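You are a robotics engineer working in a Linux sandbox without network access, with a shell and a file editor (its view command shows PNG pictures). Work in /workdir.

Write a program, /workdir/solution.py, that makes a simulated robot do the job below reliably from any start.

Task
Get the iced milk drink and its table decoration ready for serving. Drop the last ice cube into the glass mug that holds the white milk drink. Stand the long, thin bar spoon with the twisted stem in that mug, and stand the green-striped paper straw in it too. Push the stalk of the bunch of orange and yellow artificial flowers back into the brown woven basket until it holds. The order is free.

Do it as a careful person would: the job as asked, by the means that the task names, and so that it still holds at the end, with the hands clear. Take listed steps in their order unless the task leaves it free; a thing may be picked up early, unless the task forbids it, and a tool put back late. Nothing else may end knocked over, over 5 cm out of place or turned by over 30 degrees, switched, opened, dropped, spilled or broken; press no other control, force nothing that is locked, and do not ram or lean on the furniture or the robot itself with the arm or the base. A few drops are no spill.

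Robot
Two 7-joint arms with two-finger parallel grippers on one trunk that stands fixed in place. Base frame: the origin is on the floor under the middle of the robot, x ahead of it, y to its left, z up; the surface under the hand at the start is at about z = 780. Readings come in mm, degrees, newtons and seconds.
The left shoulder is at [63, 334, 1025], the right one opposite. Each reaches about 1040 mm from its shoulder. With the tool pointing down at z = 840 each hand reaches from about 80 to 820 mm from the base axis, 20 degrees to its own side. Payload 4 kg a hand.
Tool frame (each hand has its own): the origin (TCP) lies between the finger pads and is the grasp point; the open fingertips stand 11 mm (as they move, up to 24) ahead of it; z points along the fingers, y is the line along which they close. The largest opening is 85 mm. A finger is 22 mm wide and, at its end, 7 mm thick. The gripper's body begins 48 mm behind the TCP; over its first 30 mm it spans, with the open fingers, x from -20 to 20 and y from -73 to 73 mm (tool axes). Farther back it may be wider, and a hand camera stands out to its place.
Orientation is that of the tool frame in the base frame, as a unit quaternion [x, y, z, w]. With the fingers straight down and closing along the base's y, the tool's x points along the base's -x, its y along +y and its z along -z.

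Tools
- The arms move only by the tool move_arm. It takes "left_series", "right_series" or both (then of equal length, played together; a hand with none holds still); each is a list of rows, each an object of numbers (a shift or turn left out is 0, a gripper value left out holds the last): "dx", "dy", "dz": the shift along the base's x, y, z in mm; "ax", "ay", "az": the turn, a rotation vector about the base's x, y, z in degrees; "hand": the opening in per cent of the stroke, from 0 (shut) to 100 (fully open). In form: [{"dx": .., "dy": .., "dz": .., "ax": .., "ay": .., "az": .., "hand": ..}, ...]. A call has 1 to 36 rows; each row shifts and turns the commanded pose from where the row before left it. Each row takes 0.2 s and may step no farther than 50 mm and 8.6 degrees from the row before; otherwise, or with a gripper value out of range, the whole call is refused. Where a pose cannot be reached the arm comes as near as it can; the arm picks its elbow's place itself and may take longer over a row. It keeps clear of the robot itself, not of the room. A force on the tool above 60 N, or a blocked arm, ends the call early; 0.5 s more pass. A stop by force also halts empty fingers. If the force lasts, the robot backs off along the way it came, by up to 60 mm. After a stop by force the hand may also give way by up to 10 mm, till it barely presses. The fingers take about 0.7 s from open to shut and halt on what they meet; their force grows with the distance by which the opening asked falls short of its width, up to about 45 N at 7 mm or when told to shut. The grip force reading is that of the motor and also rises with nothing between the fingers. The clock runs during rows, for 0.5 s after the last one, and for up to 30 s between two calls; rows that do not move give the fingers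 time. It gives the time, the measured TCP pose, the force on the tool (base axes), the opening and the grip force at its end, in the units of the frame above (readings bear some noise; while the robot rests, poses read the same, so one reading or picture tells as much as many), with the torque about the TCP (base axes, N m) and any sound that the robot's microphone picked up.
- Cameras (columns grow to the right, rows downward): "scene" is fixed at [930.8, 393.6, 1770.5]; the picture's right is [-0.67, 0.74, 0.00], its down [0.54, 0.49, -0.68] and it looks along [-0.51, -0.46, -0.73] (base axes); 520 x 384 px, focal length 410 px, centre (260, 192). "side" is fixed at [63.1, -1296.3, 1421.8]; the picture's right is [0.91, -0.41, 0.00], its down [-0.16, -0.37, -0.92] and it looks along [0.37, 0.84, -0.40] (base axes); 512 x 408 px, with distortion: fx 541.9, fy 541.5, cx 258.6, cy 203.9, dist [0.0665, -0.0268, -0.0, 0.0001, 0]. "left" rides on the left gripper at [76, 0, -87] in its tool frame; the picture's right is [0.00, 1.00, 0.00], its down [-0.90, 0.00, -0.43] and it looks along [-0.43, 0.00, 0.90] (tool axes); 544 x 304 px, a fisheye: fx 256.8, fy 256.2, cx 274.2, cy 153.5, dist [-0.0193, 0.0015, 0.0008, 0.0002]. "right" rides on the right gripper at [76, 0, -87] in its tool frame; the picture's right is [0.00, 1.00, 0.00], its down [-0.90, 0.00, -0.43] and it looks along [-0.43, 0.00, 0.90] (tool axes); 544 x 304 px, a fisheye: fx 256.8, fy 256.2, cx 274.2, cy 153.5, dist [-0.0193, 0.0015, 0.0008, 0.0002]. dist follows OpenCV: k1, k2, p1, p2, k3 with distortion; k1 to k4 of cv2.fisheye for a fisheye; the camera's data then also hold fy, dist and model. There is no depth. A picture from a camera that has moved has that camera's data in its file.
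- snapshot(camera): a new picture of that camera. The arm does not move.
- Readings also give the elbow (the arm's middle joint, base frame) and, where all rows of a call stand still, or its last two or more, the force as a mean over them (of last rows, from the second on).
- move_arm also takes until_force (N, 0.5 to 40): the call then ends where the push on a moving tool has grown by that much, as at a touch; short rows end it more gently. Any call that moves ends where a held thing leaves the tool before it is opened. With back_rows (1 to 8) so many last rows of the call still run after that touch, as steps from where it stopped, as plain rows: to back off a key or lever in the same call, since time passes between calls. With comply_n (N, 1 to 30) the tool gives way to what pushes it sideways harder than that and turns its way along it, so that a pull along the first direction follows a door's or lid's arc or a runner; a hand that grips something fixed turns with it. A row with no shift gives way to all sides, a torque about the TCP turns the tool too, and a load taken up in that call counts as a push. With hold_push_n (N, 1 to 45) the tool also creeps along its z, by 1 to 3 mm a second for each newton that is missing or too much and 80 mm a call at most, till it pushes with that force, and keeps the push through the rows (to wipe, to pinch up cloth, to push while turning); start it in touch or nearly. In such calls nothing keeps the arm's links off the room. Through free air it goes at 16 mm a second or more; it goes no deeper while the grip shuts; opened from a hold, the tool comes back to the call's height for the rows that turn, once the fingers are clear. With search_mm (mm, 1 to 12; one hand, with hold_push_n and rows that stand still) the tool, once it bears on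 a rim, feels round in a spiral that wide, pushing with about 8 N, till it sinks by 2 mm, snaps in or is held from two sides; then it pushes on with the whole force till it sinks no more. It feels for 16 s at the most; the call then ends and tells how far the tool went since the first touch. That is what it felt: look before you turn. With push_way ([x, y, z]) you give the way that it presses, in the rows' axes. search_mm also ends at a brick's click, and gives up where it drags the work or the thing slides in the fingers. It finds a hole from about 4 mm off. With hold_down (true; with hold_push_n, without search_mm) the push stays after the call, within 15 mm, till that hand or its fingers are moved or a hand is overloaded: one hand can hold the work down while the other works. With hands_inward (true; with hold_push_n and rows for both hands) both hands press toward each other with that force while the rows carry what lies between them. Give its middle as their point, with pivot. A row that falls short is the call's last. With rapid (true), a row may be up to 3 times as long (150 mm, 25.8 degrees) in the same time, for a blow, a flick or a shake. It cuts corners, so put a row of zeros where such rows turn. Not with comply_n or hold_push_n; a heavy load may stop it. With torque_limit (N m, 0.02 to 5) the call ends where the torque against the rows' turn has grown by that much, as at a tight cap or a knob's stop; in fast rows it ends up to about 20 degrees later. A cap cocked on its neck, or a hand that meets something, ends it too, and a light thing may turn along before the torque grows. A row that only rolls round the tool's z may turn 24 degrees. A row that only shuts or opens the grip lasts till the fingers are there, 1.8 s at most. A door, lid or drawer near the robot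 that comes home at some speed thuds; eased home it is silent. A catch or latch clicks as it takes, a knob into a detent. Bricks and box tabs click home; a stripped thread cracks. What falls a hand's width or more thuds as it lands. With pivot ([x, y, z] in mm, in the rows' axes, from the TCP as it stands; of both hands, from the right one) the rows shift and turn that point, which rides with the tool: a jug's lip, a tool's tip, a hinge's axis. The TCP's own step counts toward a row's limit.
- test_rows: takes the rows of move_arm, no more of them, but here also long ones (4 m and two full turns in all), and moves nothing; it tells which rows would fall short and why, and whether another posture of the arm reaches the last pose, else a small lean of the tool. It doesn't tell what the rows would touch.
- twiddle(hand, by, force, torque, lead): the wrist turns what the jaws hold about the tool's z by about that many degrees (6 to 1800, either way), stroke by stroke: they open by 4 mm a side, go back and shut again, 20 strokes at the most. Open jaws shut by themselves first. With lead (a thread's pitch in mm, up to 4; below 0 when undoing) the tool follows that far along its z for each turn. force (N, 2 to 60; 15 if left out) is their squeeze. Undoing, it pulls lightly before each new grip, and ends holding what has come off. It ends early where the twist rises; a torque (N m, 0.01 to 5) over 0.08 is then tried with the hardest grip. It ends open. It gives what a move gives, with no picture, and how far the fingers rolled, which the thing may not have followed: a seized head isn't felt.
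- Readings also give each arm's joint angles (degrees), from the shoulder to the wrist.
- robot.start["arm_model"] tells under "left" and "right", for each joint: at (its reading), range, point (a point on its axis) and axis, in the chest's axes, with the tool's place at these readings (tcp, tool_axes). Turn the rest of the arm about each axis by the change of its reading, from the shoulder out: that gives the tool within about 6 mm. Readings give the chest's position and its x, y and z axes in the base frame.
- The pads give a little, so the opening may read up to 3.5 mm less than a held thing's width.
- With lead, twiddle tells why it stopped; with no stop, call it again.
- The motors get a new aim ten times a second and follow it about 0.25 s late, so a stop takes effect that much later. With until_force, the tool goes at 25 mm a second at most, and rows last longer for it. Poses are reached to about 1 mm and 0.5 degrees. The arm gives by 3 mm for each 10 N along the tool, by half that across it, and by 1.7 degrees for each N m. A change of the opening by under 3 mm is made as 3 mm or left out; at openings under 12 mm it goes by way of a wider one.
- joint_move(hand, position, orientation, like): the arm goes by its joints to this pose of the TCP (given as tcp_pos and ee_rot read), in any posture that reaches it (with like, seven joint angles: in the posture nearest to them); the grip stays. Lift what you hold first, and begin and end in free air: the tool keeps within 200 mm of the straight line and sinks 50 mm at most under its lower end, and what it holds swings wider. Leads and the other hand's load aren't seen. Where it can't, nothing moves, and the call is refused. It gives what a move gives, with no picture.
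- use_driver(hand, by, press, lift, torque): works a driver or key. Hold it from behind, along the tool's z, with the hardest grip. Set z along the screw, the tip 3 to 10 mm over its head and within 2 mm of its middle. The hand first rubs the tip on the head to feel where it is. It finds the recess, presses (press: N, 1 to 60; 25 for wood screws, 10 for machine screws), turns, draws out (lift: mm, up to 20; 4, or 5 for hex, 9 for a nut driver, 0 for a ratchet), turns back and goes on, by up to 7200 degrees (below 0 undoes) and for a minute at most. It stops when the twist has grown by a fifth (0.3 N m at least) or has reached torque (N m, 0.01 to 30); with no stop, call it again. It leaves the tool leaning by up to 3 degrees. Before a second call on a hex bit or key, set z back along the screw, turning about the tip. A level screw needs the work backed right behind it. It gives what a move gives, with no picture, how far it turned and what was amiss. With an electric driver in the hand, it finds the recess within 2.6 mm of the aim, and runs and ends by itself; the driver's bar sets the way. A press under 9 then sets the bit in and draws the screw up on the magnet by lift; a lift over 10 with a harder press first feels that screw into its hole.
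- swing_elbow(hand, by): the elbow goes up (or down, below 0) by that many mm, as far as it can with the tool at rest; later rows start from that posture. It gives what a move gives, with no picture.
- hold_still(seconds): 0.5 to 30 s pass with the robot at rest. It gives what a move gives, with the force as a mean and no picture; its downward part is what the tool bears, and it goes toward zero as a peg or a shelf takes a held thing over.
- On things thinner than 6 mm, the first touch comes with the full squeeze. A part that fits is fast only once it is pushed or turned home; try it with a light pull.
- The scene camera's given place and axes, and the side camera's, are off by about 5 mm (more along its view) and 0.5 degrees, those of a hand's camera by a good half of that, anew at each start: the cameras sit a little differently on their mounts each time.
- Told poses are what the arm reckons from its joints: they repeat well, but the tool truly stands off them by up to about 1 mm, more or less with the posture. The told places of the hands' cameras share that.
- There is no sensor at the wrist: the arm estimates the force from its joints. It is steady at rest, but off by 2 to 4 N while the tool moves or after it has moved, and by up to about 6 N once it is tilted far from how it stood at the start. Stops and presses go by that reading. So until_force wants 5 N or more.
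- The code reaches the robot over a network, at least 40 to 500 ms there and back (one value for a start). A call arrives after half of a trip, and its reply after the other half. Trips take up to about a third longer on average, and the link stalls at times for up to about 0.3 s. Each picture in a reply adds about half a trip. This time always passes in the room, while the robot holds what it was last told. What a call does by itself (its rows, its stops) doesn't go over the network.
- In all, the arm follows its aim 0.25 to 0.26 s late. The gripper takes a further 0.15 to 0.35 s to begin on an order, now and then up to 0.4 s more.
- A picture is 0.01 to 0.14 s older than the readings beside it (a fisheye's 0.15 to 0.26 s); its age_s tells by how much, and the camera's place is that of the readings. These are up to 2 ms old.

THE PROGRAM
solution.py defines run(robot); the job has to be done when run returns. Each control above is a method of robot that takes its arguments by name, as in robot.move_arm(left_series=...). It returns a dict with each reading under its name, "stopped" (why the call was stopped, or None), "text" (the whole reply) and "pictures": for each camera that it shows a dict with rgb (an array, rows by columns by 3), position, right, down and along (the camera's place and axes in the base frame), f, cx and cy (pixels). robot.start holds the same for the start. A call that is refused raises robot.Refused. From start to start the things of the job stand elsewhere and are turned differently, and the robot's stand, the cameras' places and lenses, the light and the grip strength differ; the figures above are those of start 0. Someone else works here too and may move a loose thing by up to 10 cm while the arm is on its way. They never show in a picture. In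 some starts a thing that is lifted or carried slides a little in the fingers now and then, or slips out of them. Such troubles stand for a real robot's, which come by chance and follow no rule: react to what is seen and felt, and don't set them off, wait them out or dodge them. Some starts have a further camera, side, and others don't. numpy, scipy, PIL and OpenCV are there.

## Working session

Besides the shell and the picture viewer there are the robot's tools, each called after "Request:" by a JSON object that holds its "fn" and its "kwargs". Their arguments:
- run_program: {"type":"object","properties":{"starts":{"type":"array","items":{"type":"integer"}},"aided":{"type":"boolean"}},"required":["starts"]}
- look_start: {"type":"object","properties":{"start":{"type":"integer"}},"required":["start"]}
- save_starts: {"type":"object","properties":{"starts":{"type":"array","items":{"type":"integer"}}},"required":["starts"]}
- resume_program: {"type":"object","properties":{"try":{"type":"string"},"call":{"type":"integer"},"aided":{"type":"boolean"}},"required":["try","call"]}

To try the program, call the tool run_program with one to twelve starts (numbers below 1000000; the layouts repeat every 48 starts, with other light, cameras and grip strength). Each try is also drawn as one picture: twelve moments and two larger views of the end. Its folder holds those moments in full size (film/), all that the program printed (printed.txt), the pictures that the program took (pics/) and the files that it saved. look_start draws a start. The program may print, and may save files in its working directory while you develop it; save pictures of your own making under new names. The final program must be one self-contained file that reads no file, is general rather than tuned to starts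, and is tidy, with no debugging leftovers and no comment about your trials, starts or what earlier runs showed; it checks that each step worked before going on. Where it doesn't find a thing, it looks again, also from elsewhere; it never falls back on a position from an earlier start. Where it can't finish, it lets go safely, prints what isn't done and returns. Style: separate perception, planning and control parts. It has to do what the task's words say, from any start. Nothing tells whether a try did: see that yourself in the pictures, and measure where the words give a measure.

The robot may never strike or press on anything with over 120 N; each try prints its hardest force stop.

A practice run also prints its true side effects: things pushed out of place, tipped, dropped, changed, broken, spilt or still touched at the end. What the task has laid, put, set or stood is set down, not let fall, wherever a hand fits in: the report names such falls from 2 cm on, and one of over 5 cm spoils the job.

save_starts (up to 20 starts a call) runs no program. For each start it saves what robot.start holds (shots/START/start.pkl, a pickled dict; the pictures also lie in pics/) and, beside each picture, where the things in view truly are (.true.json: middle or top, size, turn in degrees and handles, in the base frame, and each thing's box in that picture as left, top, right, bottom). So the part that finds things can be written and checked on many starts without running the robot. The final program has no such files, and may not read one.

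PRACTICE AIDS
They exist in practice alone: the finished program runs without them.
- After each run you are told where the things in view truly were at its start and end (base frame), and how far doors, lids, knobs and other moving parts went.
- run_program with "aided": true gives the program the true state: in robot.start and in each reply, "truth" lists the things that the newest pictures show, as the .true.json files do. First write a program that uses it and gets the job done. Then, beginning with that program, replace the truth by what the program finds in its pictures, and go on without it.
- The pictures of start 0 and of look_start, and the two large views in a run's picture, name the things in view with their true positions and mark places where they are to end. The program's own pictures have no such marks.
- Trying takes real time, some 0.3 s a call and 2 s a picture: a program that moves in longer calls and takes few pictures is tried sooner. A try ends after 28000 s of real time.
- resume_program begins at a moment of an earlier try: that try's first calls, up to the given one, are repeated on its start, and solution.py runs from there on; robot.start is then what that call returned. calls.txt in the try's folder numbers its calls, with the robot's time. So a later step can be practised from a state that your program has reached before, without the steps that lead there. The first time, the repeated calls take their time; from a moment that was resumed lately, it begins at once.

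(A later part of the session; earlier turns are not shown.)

```bash
cd /workdir && cat src/b_see.py src/b_t.py
```

```text
# ======================================================================================
# Perception
# ======================================================================================

WORKTOP = np.array([[190.0, -680.0], [1030.0, 680.0]])


def blur(image, sigma):
    return cv2.GaussianBlur(np.asarray(image, np.float32), (0, 0), sigma)


def ramp(values, low, high):
    return np.clip((values - low) / (high - low), 0, 1).astype(np.float32)


@dataclass
class Mounting:
    """What has been learnt of a hand camera: its error on the mount (shift, rotation vector) and its colour cast."""
    error: np.ndarray = field(default_factory=lambda: np.zeros(6))
    cast: np.ndarray = field(default_factory=lambda: np.ones(3))


class View:
    """One picture of a hand camera, the geometry that goes with it, and maps of what its pixels look like."""

    FIELD = 1.03

    def __init__(self, picture, tool, opening, mounting):
        self.rgb, self.tool, self.opening, self.mounting = picture["rgb"], tool, opening, mounting
        self.focal = np.array([picture["f"], picture.get("fy", picture["f"])])
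        self.centre = np.array([picture["cx"], picture["cy"]])
        self.lens = np.array(picture["dist"][:4], float)
        self.told = Pose(np.array(picture["position"], float), frame(picture["along"], picture["right"]))

    @property
    def eye(self):
        error = self.mounting.error
        return self.told * Pose(error[:3], Rotation.from_rotvec(error[3:], degrees=True).as_matrix())

    def bent(self, angle):
        return 1 + angle ** 2 * np.polyval(self.lens[::-1], angle ** 2)

    def project(self, points):
        local = self.eye.to_tool(points)
        radius = np.hypot(local[..., 0], local[..., 1]) + 1e-9
        angle = np.minimum(np.arctan2(radius, local[..., 2]), 1.5)
        return local[..., :2] * (angle * self.bent(angle) / radius)[..., None] * self.focal + self.centre

    def rays(self, pixels):
        flat = (np.asarray(pixels, float) - self.centre) / self.focal
        angle = radius = norm(flat) + 1e-9
        for _ in range(4):
            angle = radius / self.bent(angle)
        return np.concatenate([flat * (np.sin(angle) / radius)[..., None], np.cos(angle)[..., None]], -1) @ self.eye.R.T

    def on_level(self, pixels, z):
        rays = self.rays(pixels)
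        return self.eye.p + rays * (z - self.eye.p[2]) / rays[..., 2:]

    def sample(self, points, *maps):
        """How far each point is in plain view (0 to 1), followed by the values of the maps there."""
        pixels = self.project(points).astype(np.float32)
        table = pixels.reshape(-1, pixels.shape[-2], 2)
        return [cv2.remap(image, table, None, cv2.INTER_LINEAR).reshape(pixels.shape[:-1] + image.shape[2:])
                for image in (self.clear,) + maps]

    def sharpness(self, points):
        """How far this view counts at these points: 1 nearby, less from afar."""
        return 1 / (1 + (norm(points - self.eye.p) / 520) ** 6)

    @cached_property
    def clear(self):
        """1 where the room is seen, 0 on the fingers and outside the lens's circle."""
        rows, columns = np.indices(self.rgb.shape[:2])
        mask = (norm((np.dstack([columns, rows]) - self.centre) / self.focal) < self.FIELD).astype(np.uint8)
        side, tip = self.opening / 2, 24 - 13 * (self.opening / 85) ** 2
        pad = [(11, side - 1, tip + 2), (11, side + 9, tip + 2), (11, side - 1, -16), (14, side + 15, -12)]
        knuckle = [(14, side + 2, -12), (14, side + 17, -12), (18, side + 32, -34), (18, side / 3 + 66, -70),
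                   (18, max(side - 14, 7), -55)]
        for part, sign in itertools.product((pad, knuckle), (1, -1)):
            corners = [(x * front, y * sign, z) for x, y, z in part for front in (1, -1)]
            outline = cv2.convexHull(self.project(self.tool.to_room(corners)).round().astype(np.int32))
            cv2.fillConvexPoly(mask, outline, 0)
        return cv2.erode(mask, np.ones((3, 3), np.uint8), borderValue=0).astype(np.float32)

    @cached_property
    def colour(self):
        return (self.rgb / 255 / self.mounting.cast).astype(np.float32)

    @cached_property
    def light(self):
        """Logarithm of the brightness, to which shade and exposure only add a constant."""
        return np.log(self.rgb.mean(2, dtype=np.float32) / 255 + 0.04)

    @cached_property
    def dark(self):
        return -self.light

    @cached_property
    def thin(self):
        """High on thin things, whether lighter or darker than what is behind them."""
        behind = cv2.medianBlur(((self.light + 3.3) * 75).astype(np.uint8), 17) / 75 - 3.3
        return blur(np.minimum(np.abs(blur(self.light, 0.6) - behind), 0.4), 0.8)

    @cached_property
    def detail(self):
        """The picture without its light and shade, in bytes."""
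        return (128 + 127 * np.tanh((blur(self.light, 1) - blur(self.light, 8)) / 0.25)).astype(np.uint8)

    def tint(self, *weights):
        colour = blur(self.colour, 0.7)
        return colour @ np.float32(weights) / (colour.mean(2) + 0.04)

    @cached_property
    def green(self):
        return self.tint(-0.5, 1, -0.5)

    @cached_property
    def green_nearby(self):
        """High on all of the straw, also between its stripes."""
        return cv2.dilate(self.green, np.ones((5, 5), np.uint8))

    @cached_property
    def gleam(self):
        """High on steel and on the straw's stripes of both colours, low on the reddish table."""
        return self.light + 3 * self.green

    @cached_property
    def blue(self):
        return self.tint(-0.5, -0.5, 1)

    @cached_property
    def frost(self):
        """Higher on ice than on milk, be that in the shade or overexposed."""
        return self.blue - 0.3 * self.light

    @cached_property
    def warm(self):
        return self.tint(1, -0.5, -0.5)

    @cached_property
    def bloom(self):
        """1 on orange and yellow, else 0."""
        bright = ramp(self.light - np.median(self.light), -0.7, -0.2)
        return bright * ramp(-self.blue, 0.22, 0.42) * ramp(self.tint(1, -1, 0), -0.28, -0.12)

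    @cached_property
    def leaf(self):
        return ramp(self.green, 0.1, 0.25) * (1 - self.bloom)

    @cached_property
    def flowers(self):
        """Three maps in one: orange, yellow and green."""
        orange = self.bloom * ramp(self.tint(1, -1, 0), 0.05, 0.2)
        return np.dstack([orange, self.bloom - orange, self.leaf])


class Sheet:
    """A level grid of points, on which pictures are laid flat."""

    def __init__(self, low, high, pitch):
        self.low, self.pitch = np.asarray(low, float)[:2], pitch
        counts = np.ceil((np.asarray(high)[:2] - self.low) / pitch).astype(int) + 1
        self.xy = self.low + pitch * np.moveaxis(np.indices(counts), 0, -1)

    def at(self, z):
        return np.dstack([self.xy, np.full(self.xy.shape[:2], z)])


def calibrate(views):
    """Learns a camera's colour cast from the table, and its error on the mount from the table's grain,
    which has to lie in the same place in all views."""
    mounting, sheet, half, reach = views[0].mounting, Sheet(*WORKTOP, 2.0), 16, 7
    table = sheet.at(TABLE)
    flats, tints = [], []
    for view in views:
        seen, light, rgb = view.sample(table, view.light, view.rgb)
        seen = (seen > 0.99) & (norm(table - view.eye.p) < 1.5 * (view.eye.p[2] - TABLE))
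        grain = blur(light, 0.8) - blur(light, 4)
        flats.append((np.tanh(grain / 0.05), ndimage.minimum_filter(seen, 2 * (half + reach) + 1, mode="constant")))
        tints.append(np.log(rgb[seen] + 1.0) - np.log(rgb[seen] + 1.0).mean(1, keepdims=True))
    mounting.cast = np.exp(np.median(np.vstack(tints), 0))

    pairs = []
    for (a, (flat_a, seen_a)), (b, (flat_b, seen_b)) in itertools.combinations(zip(views, flats), 2):
        spots, shifts, weights = [], [], []
        for i, j in np.argwhere((seen_a & seen_b)[::12, ::12]) * 12:
            wide = half + reach
            match = cv2.matchTemplate(flat_b[i - wide:i + wide + 1, j - wide:j + wide + 1],
                                      flat_a[i - half:i + half + 1, j - half:j + half + 1], cv2.TM_CCOEFF_NORMED)
            u, v = np.unravel_index(match.argmax(), match.shape)
            if match[u, v] < 0.45 or max(abs(u - reach), abs(v - reach)) == reach:
                continue
            top = match[u - 1:u + 2, v - 1:v + 2]
            slope = np.array([top[2, 1] - top[0, 1], top[1, 2] - top[1, 0]]) / 2
            twist = (top[0, 2] + top[2, 0] - top[0, 0] - top[2, 2]) / 4
            bend = np.array([[-np.diff(top[:, 1], 2)[0], twist], [twist, -np.diff(top[1], 2)[0]]])
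            if np.linalg.eigvalsh(bend)[0] > 0.01:
                spots.append(table[i, j])
                shifts.append([*(sheet.pitch * (np.array([u, v]) - reach + np.linalg.solve(bend, slope))), 0])
                weights.append(np.linalg.cholesky(bend / (1.1 - match[u, v])))
        if spots:
            pairs.append((a, a.project(spots), b, b.project(np.add(spots, shifts)), np.array(weights)))

    def misfit(error):
        mounting.error = error
        apart = [np.einsum("ni,nij->nj", (a.on_level(in_a, TABLE) - b.on_level(in_b, TABLE))[:, :2], weights).ravel()
                 for a, in_a, b, in_b, weights in pairs]
        return np.concatenate(apart + [error / [5, 5, 5, 0.7, 0.7, 0.7]])

    for scale in (2.0, 0.3):
        mounting.error = optimize.least_squares(misfit, mounting.error, loss="cauchy", f_scale=scale).x
    calibrate.info = sum(len(p[1]) for p in pairs), np.median(np.abs(misfit(mounting.error)))  # DEV
    for view in views:
        view.__dict__.pop("clear", None)


@dataclass
class Cue:
    """A trait by which a thing is known: on a map of the view, points on the thing outdo points beside it.
    Both are stacks of point lists in the thing's own axes; the least of `on` is set against `rival` of `off`."""
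    map: str
    on: list
    off: list = None
    scale: float = 0.1
    margin: float = 0.0
    rival: object = np.max

    def evidence(self, view, poses):
        """For each pose, the mean evidence (-1 to 1 a point) and the share of the points that is in view."""
        stack = np.array(self.on + (self.off or []), float)
        points = stack.reshape(-1, 3) @ poses.R.transpose(0, 2, 1) + poses.p[:, None]
        seen, values = (a.reshape(-1, *stack.shape[:2]) for a in view.sample(points, getattr(view, self.map)))
        beside = self.rival(values[:, len(self.on):], 1) if self.off else 0
        lead = values[:, :len(self.on)].min(1) - beside - self.margin
        seen = seen.min(1) * view.sharpness(points.mean(1))[:, None]
        return (seen * lead / (np.abs(lead) + self.scale)).mean(1), seen.mean(1)


def judge(views, cues, poses, doubt=0.12, strictness=7.0):
    """How well each of many poses fits the views, up to 1. The weakest cues count most, and what is hardly seen
    scores low."""
    evidence, seen = np.sum([[cue.evidence(view, poses) for cue in cues] for view in views], 0).transpose(1, 0, 2)
    merits = (evidence + 0.25 * doubt) / (seen + doubt)
    return -np.log(np.exp(-strictness * merits).mean(0)) / strictness * (seen / (seen + doubt)).mean(0)


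def varied(pose, changes):
    """Many poses: this one shifted and turned about its origin by each row of changes."""
    turns = Rotation.from_rotvec(changes[:, 3:], degrees=True).as_matrix()
    return Pose(pose.p + changes[:, :3], turns @ pose.R)


def sliding(shift, angle=0):
    """The changes by which a thing varies that stays on its level."""
    return np.diag([shift, shift, 0, 0, 0, angle])[[0, 1, 5] if angle else [0, 1]]


def hinge(pose, height, axis, degrees):
    """The change that turns a pose about an axis through a point on its z axis."""
    return np.concatenate([np.cross(pose.z * height, axis) * math.radians(degrees), np.multiply(axis, degrees)])


def refine(views, cues, pose, spread, rounds=9, count=160):
    """The best score near a pose, and the pose that has it. Each row of spread is a change by which it may vary."""
    random = np.random.default_rng(0)
    mean, cover = np.zeros(len(spread)), np.eye(len(spread))
    for _ in range(rounds):
        draws = random.multivariate_normal(mean, cover, count)
        draws[0] = mean
        best = draws[np.argsort(-judge(views, cues, varied(pose, draws @ spread)))[:count // 8]]
        mean, cover = best.mean(0), 0.25 * cover + 0.75 * np.cov(best.T)
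    found = varied(pose, mean[None] @ spread)
    return judge(views, cues, found)[0], found[0]


def best_fit(views, cues, guesses, spread, least, expected=None):
    """The best of the refined guesses, if it scores at least so much. Being where it is expected counts for it."""
    fits = [refine(views, cues, guess, spread) for guess in guesses + ([expected] if expected else [])]
    best_fit.fits = sorted(fits, key=lambda fit: -fit[0])  # DEV
    if expected:
        fits = [(score + 0.1 * (norm(pose.p - expected.p) < 12), pose) for score, pose in fits]
    score, pose = max(fits, key=lambda fit: fit[0], default=(-1, None))
    return pose if score >= least else None


def region(around, reach):
    """The corners of the part of the table that is searched."""
    return WORKTOP if around is None else np.clip([around[:2] - reach, around[:2] + reach], *WORKTOP)


def likely_spots(views, cues, z, around, count=6):
    """Places on a level at which rough cues fit best."""
    points = Sheet(*region(around, 140), 5.0).at(z)
    batches = np.array_split(points.reshape(-1, 3), 1 + points.size // 9000)
    scores = np.concatenate([judge(views, cues, Pose(p, np.eye(3)[None])) for p in batches]).reshape(points.shape[:2])
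    peaks = (scores == ndimage.maximum_filter(scores, 9)) & (scores > 0)
    return points[peaks][np.argsort(-scores[peaks])[:count]]


def scan(views, cues, spot, reach, yaws=(0,), pitch=3.0):
    """The pose that fits best of a lattice around a spot."""
    steps = np.arange(-reach, reach + 1, pitch)
    poses = varied(Pose(spot), np.array([(x, y, 0, 0, 0, yaw) for x in steps for y in steps for yaw in yaws]))
    return poses[judge(views, cues, poses).argmax()]


def ring(radius, z=0.0, count=32):
    angles = np.linspace(0, 2 * np.pi, count, endpoint=False)
    return np.column_stack([radius * np.cos(angles), radius * np.sin(angles), np.full(count, z)])


def square(side, z=0.0):
    edge = np.column_stack([np.full(5, side / 2), np.linspace(-8, 8, 5), np.full(5, z)])
    return np.vstack([edge @ turn(UP, angle) for angle in range(0, 360, 90)])


def along(low, high, aside=0.0, count=24):
    return np.column_stack([np.zeros(count), np.full(count, aside), np.linspace(low, high, count)])


def oval(middle, length, width, grown):
    x, y, z = ring(1, 0, 20).T
    return np.column_stack([z, y * (width / 2 + grown), middle + x * (length / 2 + grown)])


# Mug, basket and ice cube ---------------------------------------------------------------

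def find_mug(views, around, expected):
    """The middle of the mug's rim. The mug is a bright disc of milk below a thin bright ring of glass."""
    milk, floor = MILK_LEVEL - MUG_RIM, MUG_FLOOR - MUG_RIM
    rough = [Cue("light", [ring(MILK_RADIUS - 6, milk, 12)], [ring(MILK_RADIUS + 6, milk, 12)], 0.25)]
    cues = [Cue("light", [ring(MILK_RADIUS - gap, milk)], [ring(MILK_RADIUS + gap, z) for z in (milk, floor)], 0.15,
                rival=np.min) for gap in (2, 5)]
    cues += [Cue("light", [ring(MUG_RADIUS)], [ring(MUG_RADIUS - 4), ring(MUG_RADIUS + 4)], 0.06, rival=np.mean)]
    guesses = [scan(views, cues, spot, 12) for spot in likely_spots(views, rough, MUG_RIM, around)]
    return best_fit(views, cues, guesses, sliding(1.5), 0.42, expected)


def hole_cues():
    return [Cue("dark", [ring(HOLE_RADIUS - gap, 0, 16)], [ring(HOLE_RADIUS + gap, 0, 16)], 0.15) for gap in (1.5, 4)]


def find_basket(views, around, expected):
    """The mouth of the basket's hole. The basket is a reddish brown rim above green foam with a black hole in it."""
    rim = BASKET_RIM - FOAM_LEVEL
    rough = [Cue("green", [ring(16, 0, 12)], None, 0.08, 0.05),
             Cue("warm", [ring(BASKET_RADIUS, rim, 12)], [ring(16, 0, 12)], 0.15, 0.1),
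             Cue("blue", [ring(16, 0, 12), ring(BASKET_RADIUS, rim, 12)], None, 0.1, -0.3)]
    cues = rough + hole_cues() + [Cue("dark", [ring(BASKET_RADIUS, rim)], [ring(BASKET_RADIUS + 22, rim)], 0.2)]
    guesses = [scan(views, cues, spot, 27) for spot in likely_spots(views, rough, FOAM_LEVEL, around)]
    return best_fit(views, cues, guesses, sliding(1.5), 0.31, expected)


def hole_in_slit(view, expected):
    """The basket's hole, as the hand that holds the bunch sees it between its shut fingers."""
    view.clear = np.ones_like(view.light)
    return best_fit([view], hole_cues(), [scan([view], hole_cues(), expected.p, 10, pitch=1.0)], sliding(0.5), 0.61)


def find_bowl(views, cube):
    """The glass bowl is a thin dark ring around the cube."""
    beside = [ring(BOWL_RADIUS + gap, 0, 48) for gap in (-4, 4)]
    cues = [Cue("dark", [ring(BOWL_RADIUS, 0, 48)], beside, 0.06, rival=np.mean)]
    return best_fit(views, cues, [scan(views, cues, at_height(cube.p, BOWL_RIM), 54)], sliding(1.5), 0.22)


def find_ice(views, around, expected):
    """The middle of the cube, a pale, bluish box. In the bowl its x axis is the one that points most to the wall."""
    ends = (ICE_HEIGHT / 2 - 1, 1 - ICE_HEIGHT / 2)
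    rough = [Cue(name, [ring(7, 0, 8)], [ring(26, 0, 8)], scale) for name, scale in (("light", 0.15), ("blue", 0.08))]
    cues = [Cue(name, [square(ICE_SIDE - 2 * gap, z) for z in ends], [square(ICE_SIDE + 2 * gap, z) for z in ends],
                scale, rival=np.min)
            for name, gap, scale in (("light", 1.8, 0.15), ("light", 4, 0.15), ("blue", 4, 0.04))]
    cues += [Cue("blue", [ring(6, 5, 12)], None, 0.02, 0.07)]
    level = expected.p[2] if expected else BOWL_FLOOR + ICE_HEIGHT / 2
    guesses = [scan(views, cues, spot, 9, range(0, 90, 15)) for spot in likely_spots(views, rough, level, around, 8)]
    cube = best_fit(views, cues, guesses, sliding(1.5, 7), 0.4, expected)
    if not cube:
        return None
    fits = best_fit.fits  # DEV
    if expected and norm(cube.p - expected.p) < 12:
        outward = expected.R[:, 0]
    else:
        bowl = find_bowl(views, cube)
        level, outward = (BOWL_FLOOR if bowl else TABLE) + ICE_HEIGHT / 2, cube.p - (bowl or cube).p
    best_fit.fits = fits  # DEV
    turns = [cube.R @ turn(UP, angle) for angle in range(0, 360, 90)]
    return Pose(at_height(cube.p, level), max(turns, key=lambda R: R[:, 0] @ outward))


def floating_ice(views, mug):
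    """Whether the cube is in the mug: a bluish square on the milk, or a dark one where that is overexposed."""
    for view, (name, scale, margin) in itertools.product(views, (("frost", 0.02, 0.015), ("dark", 0.05, 0.04))):
        cues = [Cue(name, [square(ICE_SIDE - 2 * gap)], [square(ICE_SIDE + 2 * gap)], scale, margin) for gap in (2, 4)]
        guess = scan([view], cues, at_height(mug.p, MILK_LEVEL), 21, range(0, 90, 15))
        if best_fit([view], cues, [guess], sliding(1.5, 7), 0.3):
            return True
    return False


# Straw and spoon: the origin is the foot (the spoon's bowl), z runs along the stick ------

def lines_on_table(views, name, length, around, count=30):
    """Middles and directions of the best thin ridges of a map that lie on the table and are so long."""
    sheet = Sheet(*region(around, 300), 1.5)
    points, total, weight = sheet.at(STICK_LEVEL), 0, 0.1
    for view in views:
        seen, values = view.sample(points, getattr(view, name))
        seen = cv2.erode(seen, np.ones((7, 7))) * view.sharpness(points)
        total, weight = total + seen * (values - blur(values * seen, 25) / (blur(seen, 25) + 1e-6)), weight + seen
    image, side = (total / weight).astype(np.float32), int(norm(points.shape[:2]))
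    lines = []
    for angle in np.arange(0, 180, 1.5):
        axes = turn(UP, angle)[:2, :2]
        corner = np.array(image.shape) / 2 - axes @ [side / 2, side / 2]
        turned = cv2.warpAffine(image, np.column_stack([axes[::-1, ::-1], corner[::-1]]), (side, side),
                                flags=cv2.INTER_LINEAR | cv2.WARP_INVERSE_MAP)
        turned = cv2.blur(turned, (1, 21))
        ridge = turned - np.maximum(np.roll(turned, 4, 1), np.roll(turned, -4, 1))
        ridge = cv2.blur(ridge / (np.abs(ridge) + 0.06), (1, int(length / sheet.pitch)))
        for _ in range(3):
            _, value, _, (j, i) = cv2.minMaxLoc(ridge)
            middle = sheet.low + sheet.pitch * (corner + axes @ [i, j])
            lines.append((value, at_height(middle, STICK_LEVEL), heading(angle)))
            ridge[max(0, i - 100):i + 100, max(0, j - 8):j + 8] = 0
    kept = []
    for _, middle, way in sorted(lines, key=lambda line: -line[0]):
        if all(norm(np.cross(middle - m, w)) > 12 or norm(middle - m) > length or abs(way @ w) < 0.97 for m, w in kept):
            kept.append((middle, way))
    return kept[:count]


def lying_cues(name):
    """The straw is a bright green line that ends; the spoon is a glinting grey line between a bowl and a disc."""
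    length = STICK_LENGTH[name]
    if name == "straw":
        ends = [np.vstack([along(gap, gap * 3, 0, 4), along(length - gap, length - gap * 3, 0, 4)]) for gap in (2, -2)]
        lines = {aside: along(4, length - 4, aside, 36) for aside in (-6, -1, 0, 1, 6)}
        return [Cue("green", [lines[0]], [lines[-6], lines[6]], 0.04, 0.04),
                Cue("gleam", [lines[-1], lines[1]], [lines[-6], lines[6]], 0.3),
                Cue("gleam", ends[:1], ends[1:], 0.5)]
    cues = [Cue("gleam", [along(start, start + 75)], [along(start, start + 75, aside)], 0.1)
            for start in (43, 118, 193) for aside in (-5, 5)]
    stem = [along(50 + ahead, 250 + ahead, aside, 36) for ahead in (0, 4, 8) for aside in (-1.5, 1.5)]
    cues += [Cue("green", [along(50, 250, 9, 36)], stem, 0.02, -0.095)]
    return cues + [Cue("green", [oval(*shape, -gap)], [oval(*shape, gap)], 0.02)
                   for shape in ((20, 38, 24), (length - 8, 17, 16)) for gap in (2.5, 4.5)]


def find_stick(name, views, around, expected):
    """A stick that lies on the table."""
    cues, steps = lying_cues(name), np.arange(-90, 91, 3.0)[:, None] - STICK_LENGTH[name] / 2
    guesses = []
    for middle, way in lines_on_table(views, *(("green", 180) if name == "straw" else ("gleam", 220)), around):
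        for ahead in (way, -way):
            if not expected or ahead @ expected.z > -0.9:
                feet, R = middle + ahead * steps, frame(ahead, UP)
                scores = judge(views, cues, Pose(feet, R[None]))
                guesses.append((scores.max(), Pose(feet[scores.argmax()], R)))
    guesses = [pose for _, pose in sorted(guesses, key=lambda guess: -guess[0])[:5]]
    return best_fit(views, cues, guesses, sliding(2, 0.7), 0.22 if name == "straw" else 0.3, expected)


def shaft_cues(name, low, high):
    """A stick in the air is a thin line before any background, and the straw a green one."""
    ends = np.linspace(low, high, 4)
    maps = [("thin", 0.04, 0.01)] + [("green", 0.03, 0.0)] * (name == "straw")
    return [Cue(map_name, [along(a, b)], [along(a, b) + aside for aside in ring(9, 0, 4)], scale, margin, np.mean)
            for a, b in zip(ends, ends[1:]) for map_name, scale, margin in maps]


def held_stick(name, view, expected, hold):
    """A stick that the other hand holds so far from its foot: it may have turned between the pads."""
    across, cues = expected.R[:, 1], shaft_cues(name, 10, hold - 30)
    pivot, deep = expected.to_room([0, 0, hold]), np.cross(across, expected.z)
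    tries = [(angle, expected.turned(turn(across, angle), pivot).shifted(deep * shift))
             for angle in np.arange(-70, 70.1, 0.5) for shift in range(-8, 9, 2)]
    poses = Pose(np.array([pose.p for _, pose in tries]), np.array([pose.R for _, pose in tries]))
    best = poses[(judge([view], cues, poses) - 0.004 * np.minimum(np.abs([a for a, _ in tries]), 25)).argmax()]
    ways = np.array([hinge(best, hold, across, 0.5), [*np.cross(across, best.z), 0, 0, 0]])
    return best_fit([view], cues, [best], ways, 0.18, expected)


def standing_stick(name, views, mug, expected):
    """A stick that stands in the mug and leans on its rim: a dark line on the milk, and a thin one beyond it."""
    feet = np.vstack([ring(radius, MUG_FLOOR - MUG_RIM, radius) for radius in (29, 20, 10)])
    feet, rests = np.moveaxis(list(itertools.product(feet, ring(MUG_RADIUS - 6, 0, 120))), 1, 0)
    z = unit(rests - feet)
    y = unit(np.cross(UP, z))
    poses = Pose(mug.p + feet, np.stack([np.cross(y, z), y, z], -1))[z[:, 2] < 0.98]
    cues = shaft_cues(name, 110, STICK_LENGTH[name] - 12)
    cues += [Cue("dark", [along(68, 100)], [along(68, 100, aside)]) for aside in (-6, 6)]
    if name == "straw":
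        cues += [Cue("green_nearby", [along(low, low + 55)], None, 0.02, 0.085) for low in (70, 125)]
    else:
        cues += [Cue("green", [along(70, 190, 9)], [along(70 + up, 190 + up) for up in (0, 4, 8)], 0.02, -0.07)]
    scores = np.concatenate([judge(views, cues, poses[part]) for part in np.array_split(np.arange(len(poses.p)), 8)])
    spread = np.diag([1.5, 1.5, 0, 0.7, 0.7, 0])[[0, 1, 3, 4]]
    return best_fit(views, cues, [poses[i] for i in np.argsort(-scores)[:3]], spread, 0.22, expected)
```

```bash
cd /workdir && cat src/b_z.py src/c_plan.py
```

```text
# The bunch: the origin is the stalk's tip, z runs along the stalk; its parts are balls (x, y, z, radius)

BUNCH_PARTS = {
    "orange": [(55, -26, 106, 9), (70, -33, 107, 8), (73, -17, 105, 10), (57, -12, 105, 10), (48, 7, 99, 7),
               (83, 14, 80, 5), (91, 20, 90, 4), (72, 20, 84, 8), (85, 26, 87, 5), (74, 30, 87, 7), (39, 19, 101, 7),
               (15, 18, 94, 13), (34, 64, 89, 7), (25, 58, 100, 8), (23, 72, 80, 8), (11, 68, 89, 9),
               (-11, 56, 94, 14), (-10, 46, 115, 7), (-25, 55, 95, 13), (-26, 47, 111, 9), (-57, 29, 116, 8),
               (-64, 12, 103, 13)],
    "yellow": [(17.4, -8.5, 139.3, 11), (-58, -11, 105, 9), (-21, -43, 111, 4), (42, -14, 115, 8.5), (38, 3, 109, 7),
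               (27, 3, 134, 7), (38, 13, 118, 9), (30, 17, 133, 6), (15, 11, 133, 10), (-40, 37, 128, 9)],
    "leaf": [(-25, -8, 91, 15), (-47, -16, 93, 11), (-11, -35, 102, 13), (-10, -48, 104, 9), (5, -26, 97, 16),
             (22, -28, 95, 11), (6, 1, 77, 19), (77, 15, 97, 4), (63, 16, 92, 7), (37, 20, 86, 14), (12, 49, 97, 9),
             (9, 37, 94, 10), (-14, 37, 100, 12), (-27, 40, 87, 18), (-21, 19, 84, 17), (-46, 9, 107, 10),
             (-50, 9, 93, 19)] + [(0, 0, z, STALK_RADIUS) for z in np.arange(4, STALK_LENGTH + 4, 6.5)]}
BUNCH = np.vstack(list(BUNCH_PARTS.values()))
BLOOMS = BUNCH[BUNCH[:, 2] > STALK_LENGTH + 10]
BUNCH_MIDDLE, CROWN = np.array([5.0, 12.0, 100.0]), np.array(BUNCH_PARTS["yellow"][0][:3])


class Flowers:
    """The orange, yellow and green of one view around a place, to be compared with the balls of the bunch."""

    COLOURS = np.repeat(np.float32([[0.75, 0.1, 0], [0, 0.8, 0.15], [0, 0, 0.9]]),
                        [len(balls) for balls in BUNCH_PARTS.values()], 0)

    def __init__(self, view, place, pitch):
        self.eye, self.pitch = view.eye.p, pitch
        distance = norm(place - self.eye)
        step, half = view.focal[0] * pitch / max(distance, 120), view.focal[0] * math.asin(min(1, 135 / distance))
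        low, high = np.clip(view.project(place) + [[-half], [half]], 0, view.rgb.shape[1::-1])
        self.rays = view.rays(Sheet(low, high, step).xy).astype(np.float32)
        self.seen, self.colours = view.sample(self.eye + self.rays, blur(view.flowers, step / 3))

    def painted(self, pose):
        centres = (pose.to_room(BUNCH[:, :3]) - self.eye).astype(np.float32)
        order = np.argsort(norm(centres))
        ahead = np.maximum(self.rays @ centres[order].T, 0)
        aside = np.sqrt(np.maximum((centres[order] ** 2).sum(1) - ahead ** 2, 0))
        passing = np.clip(0.5 + (aside - np.float32(BUNCH[order, 3])) / (1.3 * self.pitch), 0, 1).cumprod(-1)
        return -np.diff(passing, prepend=np.float32(1)) @ self.COLOURS[order]

    def misfit(self, pose, smear):
        return blur((self.painted(pose) - self.colours) * self.seen[..., None], 0.1 + smear / self.pitch).ravel()

    def overlap(self, pose):
        painted, colours = (image * self.seen[..., None] for image in (self.painted(pose), self.colours))
        return np.array([2 * (painted * colours).sum(), (painted ** 2 + colours ** 2).sum() + 10])


def match_bunch(sights, guess, spread, smear):
    """Gauss-Newton fit of the bunch near a guess; gives the overlap (up to 1) and the pose."""
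    def misfit(x):
        pose = varied(guess, x[None] @ spread)[0]
        return np.concatenate([sight.misfit(pose, smear) * (1 + smear / 4) for sight in sights] + [x])

    x, nudges = np.zeros(len(spread)), 0.7 / norm(spread)
    for _ in range(8):
        here = misfit(x)
        slopes = np.column_stack([misfit(x + nudge) - here for nudge in np.diag(nudges)]) / nudges
        x = x - 1.3 * np.linalg.solve(slopes.T @ slopes, slopes.T @ here)
    pose = varied(guess, x[None] @ spread)[0]
    shared, total = sum(sight.overlap(pose) for sight in sights)
    return shared / total, pose


def nearest_views(views, place, count=3):
    return sorted(views, key=lambda view: view.sample(place + ring(60))[0].mean() ** 2 / norm(place - view.eye.p))[-count:]


def bunch_spread(pose, views):
    """The changes by which the bunch varies: about its tip where it stands, on the table's level where it lies.
    One view alone does not tell how high it stands."""
    if stands(pose):
        return np.diag([4, 4, 4 if len(views) > 1 else 0.02, 4, 4, 4])
    return np.vstack([np.diag([15, 15, 1, 0, 0, 0])[:3], hinge(pose, 80, UP, 10), hinge(pose, 0, pose.z, 8),
                      hinge(pose, 0, unit(np.cross(pose.z, UP)), 2)])


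def follow_bunch(views, pose, least):
    """The bunch near a pose, if the views bear it out."""
    for pitch, smear in ((6, 9), (3, 0)):
        middle = pose.to_room(BUNCH_MIDDLE)
        sights = [Flowers(view, middle, pitch) for view in nearest_views(views, middle)]
        score, pose = match_bunch(sights, pose, bunch_spread(pose, views), smear)
    best_fit.fits = [(score, pose)]  # DEV
    return pose if score >= least else None


def lying_bunch(middle, azimuth, roll):
    """The pose in which the bunch rests on the stalk's tip and on its lowest blooms."""
    rise = np.degrees(np.arctan2(BLOOMS[:, 3] - BLOOMS[:, :3] @ heading(roll) - STALK_RADIUS, BLOOMS[:, 2])).max()
    R = frame(heading(azimuth, rise), UP) @ turn(UP, -roll)
    return Pose(at_height(middle - R @ BUNCH_MIDDLE, STICK_LEVEL), R)


def standing_bunch(middle, yaw):
    """The pose in which the bunch stands in the basket."""
    return Pose(at_height(middle - turn(UP, yaw) @ BUNCH_MIDDLE, FOAM_LEVEL - 36), turn(UP, yaw))


def find_bunch(views, around, expected):
    """The bunch is a heap of orange, yellow and green; it lies on the table or stands in the basket."""
    found = expected and follow_bunch(views, expected, 0.72)
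    if found:
        return found
    rough = [Cue(name, [np.vstack([ring(20, 0, 6), ring(45, 0, 10)])], None, 0.3) for name in ("bloom", "leaf")]
    angles, fits = range(0, 360, 30), []
    starts = [[lying_bunch(spot, azimuth, roll) for azimuth in angles for roll in angles]
              for spot in likely_spots(views, rough, TABLE + 60, around, 2)]
    starts += [[standing_bunch(spot, yaw) for yaw in angles]
               for spot in likely_spots(views, rough, FOAM_LEVEL + 65, around, 1) if len(views) > 1]
    for guesses in starts:
        middle = guesses[0].to_room(BUNCH_MIDDLE)
        sights = [Flowers(view, middle, 9) for view in nearest_views(views, middle)]
        guesses.sort(key=lambda pose: sum((sight.misfit(pose, 12) ** 2).sum() for sight in sights))
        fits += [match_bunch(sights, pose, bunch_spread(pose, views), 9) for pose in guesses[:6]]
    _, pose = max(fits, key=lambda fit: fit[0], default=(0, None))
    return pose and follow_bunch(views, pose, 0.7)


def sits_as_before(before, view):
    """Whether the bunch sits in the hand as it did: its details can be followed from one view to the other and back."""
    flowers = (blur(before.flowers.sum(2), 3) > 0.75).astype(np.uint8)
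    start = spots = cv2.goodFeaturesToTrack(before.detail, 150, 0.02, 9, mask=flowers)
    if start is None:
        return False
    for a, b in ((before, view), (view, before)):
        spots = cv2.calcOpticalFlowPyrLK(a.detail, b.detail, spots, None)[0]
    trace("followed", (norm(spots - start) < 1.5).mean())  # DEV
    return (norm(spots - start) < 1.5).mean() > 0.3


FINDERS = {"mug": find_mug, "basket": find_basket, "ice": find_ice, "bunch": find_bunch,
           "spoon": partial(find_stick, "spoon"), "straw": partial(find_stick, "straw")}


def middle_of(name, pose):
    return pose.to_room(BUNCH_MIDDLE if name == "bunch" else [0, 0, STICK_LENGTH.get(name, 0) / 2])


def stands(pose):
    """Whether a stick or the bunch is about upright."""
    return pose.z[2] > 0.75


# ======================================================================================
# Planning
# ======================================================================================

class Arm:
    """Kinematics of one arm; every method takes many postures at once."""

    def __init__(self, model, chest, chest_axes):
        self.at = np.radians(model["at"])
        self.low, self.high = np.array(model["range"]).T
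        self.points = np.array(model["point"] + [model["tcp"]]) @ chest_axes + chest
        self.axes = unit(np.array(model["axis"]) @ chest_axes)
        self.tool = (np.array(model["tool_axes"]) @ chest_axes).T
        self.skews = [np.cross(np.eye(3), axis) for axis in self.axes]
        self.shoulder = self.points[1]

    def chain(self, q):
        """Places of the joints and the TCP, the joints' axes, and the tool's orientation."""
        q = np.radians(np.atleast_2d(q)) - self.at
        sines, versines = np.sin(q)[..., None, None], 1 - np.cos(q)[..., None, None]
        rotation, points, axes = np.eye(3), [np.tile(self.points[0], (len(q), 1))], []
        for j, skew in enumerate(self.skews):
            rotation = rotation @ (np.eye(3) + sines[:, j] * skew + versines[:, j] * (skew @ skew))
            axes.append(rotation @ self.axes[j])
            points.append(points[-1] + rotation @ (self.points[j + 1] - self.points[j]))
        return np.stack(points, 1), np.stack(axes, 1), rotation @ self.tool

    def pose(self, q):
        points, _, tool = self.chain(q)
        return Pose(points[0, -1], tool[0])

    def solve(self, p, R, q, rounds, margin):
        """Least joint motion from each posture to its pose, and whether the pose was reached."""
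        for i in range(rounds + 1):
            points, axes, tool = self.chain(q)
            twist = Rotation.from_matrix(R @ tool.transpose(0, 2, 1)).as_rotvec()
            miss = np.hstack([(p - points[:, -1]) / 300, twist])
            if i == rounds:
                return q, norm(miss) < 0.004
            jacobian_t = np.concatenate([np.cross(axes, points[:, -1:] - points[:, :-1]) / 300, axes], 2)
            damping = (1e-4 + 0.05 * norm(miss) ** 2)[:, None, None] * np.eye(6)
            step = jacobian_t @ np.linalg.solve(jacobian_t.transpose(0, 2, 1) @ jacobian_t + damping, miss[..., None])
            q = np.clip(q + np.degrees(step[..., 0]), self.low + margin, self.high - margin)

    def slack(self, q):
        """Distance to the nearest joint limit, or to a straight elbow."""
        return np.minimum(np.minimum(q - self.low, self.high - q).min(-1), np.abs(q[..., 3]) - 8)


def hand_balls(opening):
    """Balls (x, y, z, radius in tool axes) that cover the hand, its camera and the wrist."""
    side = opening / 2
    pairs = [(0, side + 3, 11, 12), (0, side + 6, -10, 14), (0, side + 12, -32, 22), (0, side / 3 + 41, -64, 23),
             (58, 28, -160, 24)]
    singles = [(0, 0, -80, 40), (0, 0, -120, 44), (0, 0, -165, 48), (0, 0, -215, 48), (0, 0, -265, 48),
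               (84, 0, -100, 23), (55, 0, -118, 16), (-42, 0, -105, 27)]
    return np.array(pairs + [(x, -y, z, r) for x, y, z, r in pairs] + singles, float)


def rod_balls(a, b, radius):
    """Balls along the line from a to b."""
    count = max(2, math.ceil(norm(np.subtract(b, a)) / max(radius, 15)) + 1)
    return np.column_stack([np.linspace(a, b, count), np.full(count, radius)])


def carried(balls, pose):
    return np.column_stack([pose.to_room(balls[:, :3]), balls[:, 3]])


def clearance(balls, others):
    return (norm(balls[:, None, :3] - others[:, :3]) - balls[:, None, 3] - others[:, 3]).min()


@dataclass
class Room:
    """What one arm has to keep clear of, and what it carries. Only a cruising arm keeps clear of its target."""
    other_arm: np.ndarray
    things: np.ndarray
    target: np.ndarray
    load: np.ndarray
    opening: float


class Planner:
    """Chooses postures and finds ways between them."""

    CRUISE = TABLE + 160
    UNSEEN = TABLE + 80
    STAND = TABLE - 35
    CEILING = TABLE + 680
    FARTHEST = 1060.0
    LINK_RADIUS = 55.0
    POST_RADIUS = 35.0
    WEIGHTS = np.array([1.0, 1.0, 0.7, 0.7, 0.6, 0.6, 0.5])

    def __init__(self, start):
        chest, axes = np.array(start["chest position"]), np.array(start["chest axes"])
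        self.arms = {hand: Arm(start["arm_model"][hand], chest, axes) for hand in HANDS}
        self.random = np.random.default_rng(0)

    def balls(self, hand, q, opening=85.0, load=NOTHING):
        """Centres and radii of the balls of the links, the hand and the load, and how many are of the links."""
        points, _, tool = self.arms[hand].chain(q)
        shoulder, elbow, wrist = points[:, 1:2], points[:, 3:4], points[:, 5:6]
        links = np.concatenate([shoulder + (elbow - shoulder) * np.linspace(0, 1, 7)[:, None],
                                elbow + (wrist - elbow) * np.linspace(0.2, 1, 5)[:, None]], 1)
        local = np.vstack([hand_balls(opening), load])
        held = local[:, :3] @ tool.transpose(0, 2, 1) + points[:, -1:]
        radii = np.concatenate([np.full(links.shape[1], self.LINK_RADIUS), local[:, 3]])
        return np.concatenate([links, held], 1), radii, links.shape[1]

    def column(self, hand):
        shoulder = self.arms[hand].shoulder
        return rod_balls(at_height(shoulder, self.STAND), shoulder, self.LINK_RADIUS)

    def whole_arm(self, hand, q, opening=85.0, load=NOTHING):
        centres, radii, _ = self.balls(hand, q, opening, load)
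        return np.vstack([np.column_stack([centres[0], radii]), self.column(hand)])

    def gap(self, hand, q, room, cruising):
        """Least free space of each posture; only a cruising hand has to stay above all that stands on the table."""
        centres, radii, links = self.balls(hand, q, room.opening, room.load)
        lowest, over_table = centres[..., 2] - radii, centres[..., 0] + radii > 200
        floor = np.full(len(radii), self.CRUISE if cruising else self.UNSEEN)
        if not cruising:
            floor[links:] = np.where(np.vstack([hand_balls(0), room.load])[:, 2] > -200, -np.inf, self.UNSEEN - 20)

        def apart(part, balls):
            if not len(balls):
                return np.full(len(centres), np.inf)
            offsets = centres[:, part, None] - balls[..., :3]
            return (norm(offsets) - radii[part, None] - balls[..., 3]).min((1, 2))

        upper_arm = np.concatenate([centres[:, None, :6], np.full((len(centres), 1, 6, 1), self.LINK_RADIUS)], -1)
        return np.min([(lowest - np.where(over_table, floor, self.STAND + 20)).min(1),
                       self.CEILING - centres[:, links, 2],
                       (self.FARTHEST - centres[..., 0] - radii).min(1) + (0 if cruising else 100),
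                       (norm(centres[..., :2]) - radii - self.POST_RADIUS).min(1) - 25,
                       apart(slice(None), room.other_arm) - (30 if cruising else 5),
                       (apart(slice(None), np.vstack([room.things, room.target])) if cruising
                        else apart(slice(len(radii) - len(room.load)), room.things) / 2),
                       apart(slice(links - 2, None), self.column(hand)) - 20,
                       apart(slice(links, None), upper_arm) - 15], 0)

    def follow(self, hand, q, paths, room):
        """Least joint slack and least free space when each posture is led along its list of poses by rows."""
        arm, length = self.arms[hand], max(map(len, paths))
        slack, gap = arm.slack(q), np.full(len(q), np.inf)
        for i in range(length):
            poses = [path[min(i, len(path) - 1)] for path in paths]
            q, reached = arm.solve(np.array([s.p for s in poses]), np.array([s.R for s in poses]), q, 4, 0)
            slack = np.where(reached, np.minimum(slack, arm.slack(q)), -1)
            gap = np.minimum(gap, self.gap(hand, q, room, False))
        return q, slack, gap

    def choose(self, hand, q_now, options, room, tries=600):
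        """Ranks (option, posture) pairs. An option is (cost, poses): the arm cruises to the first pose and goes
        through the others by rows."""
        if not options:
            return []
        arm = self.arms[hand]
        each = max(6, tries // len(options))
        index = np.repeat(np.arange(len(options)), each)
        seeds = self.random.uniform(arm.low + 15, arm.high - 15, (len(index), 7))
        seeds[::each] = q_now
        seeds[1::each] = q_now + self.random.normal(0, 25, (len(options), 7))
        first = [poses[0] for _, poses in options]
        q, reached = arm.solve(np.array([s.p for s in first])[index], np.array([s.R for s in first])[index],
                               seeds, 30, 4)
        q, index = q[reached], index[reached]
        if len(q):
            clear = self.gap(hand, q, room, True) > 0
            q, index = q[clear], index[clear]
        if not len(q):
            return []
        paths = {i: self.rows_of(options[i][1]) for i in set(index)}
        _, slack, gap = self.follow(hand, q, [paths[i] for i in index], room)
        elbow = arm.chain(q)[0][:, 3, 2]
        cost = (np.array([options[i][0] for i in index]) + 0.25 * norm((q - q_now) * self.WEIGHTS)
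                + 4 * np.maximum(0, 18 - slack) + 3 * np.maximum(0, 25 - gap) + 0.1 * np.maximum(0, 1200 - elbow))
        return [(index[k], q[k], cost[k]) for k in np.argsort(cost) if slack[k] > 2 and gap[k] > 0]

    @staticmethod
    def rows_of(poses):
        return poses[:1] + [step for a, b in zip(poses, poses[1:]) for step in a.steps_to(b, 30, 8)]

    def route(self, hand, start, goal, room):
        """Postures between which the joints can turn evenly without touching anything, or None."""
        arm = self.arms[hand]
        least = min(0.0, self.gap(hand, start, room, True)[0] - 1)

        def free(a, b):
            count = int(np.abs(b - a).max() / 3) + 2
            return self.gap(hand, np.linspace(a, b, count), room, True).min() >= least

        if free(start, goal):
            return [start, goal]
        trees = [[start], [goal]]
        parents = [[None], [None]]

        def grow(side, target):
            near = int(np.argmin(norm((np.array(trees[side]) - target) * self.WEIGHTS)))
            way = target - trees[side][near]
            new = trees[side][near] + way * min(1, 40 / max(norm(way), 1e-6))
            if not free(trees[side][near], new):
                return None
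            trees[side].append(new)
            parents[side].append(near)
            return new

        def branch(side):
            nodes, i = [], len(trees[side]) - 1
            while i is not None:
                nodes.append(trees[side][i])
                i = parents[side][i]
            return nodes

        for i in range(400):
            target = start + (goal - start) * self.random.random() + self.random.normal(0, 20 + i / 5, 7)
            new = grow(i % 2, np.clip(target, arm.low + 5, arm.high - 5))
            met = new
            while met is not None:
                met = grow(1 - i % 2, new)
                if met is not None and np.allclose(met, new):
                    return self.shortened(branch(0)[::-1] + branch(1)[1:], free)
        return None

    @staticmethod
    def shortened(path, free):
        short, i = [path[0]], 0
        while i < len(path) - 1:
            i = next(j for j in range(len(path) - 1, i, -1) if j == i + 1 or free(path[i], path[j]))
            short.append(path[i])
        return short

    def hops(self, hand, path):
        """Cuts a route into pieces over which the tool stays near its straight line."""
        arm, cut = self.arms[hand], []

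        def split(a, b):
            track = arm.chain(np.linspace(a, b, 9))[0][:, -1]
            if np.abs(b - a).max() > 60 or norm(track - np.linspace(track[0], track[-1], 9)).max() > 35:
                split(a, (a + b) / 2)
                split((a + b) / 2, b)
            else:
                cut.append(b)

        for a, b in zip(path, path[1:]):
            split(a, b)
        return cut
```

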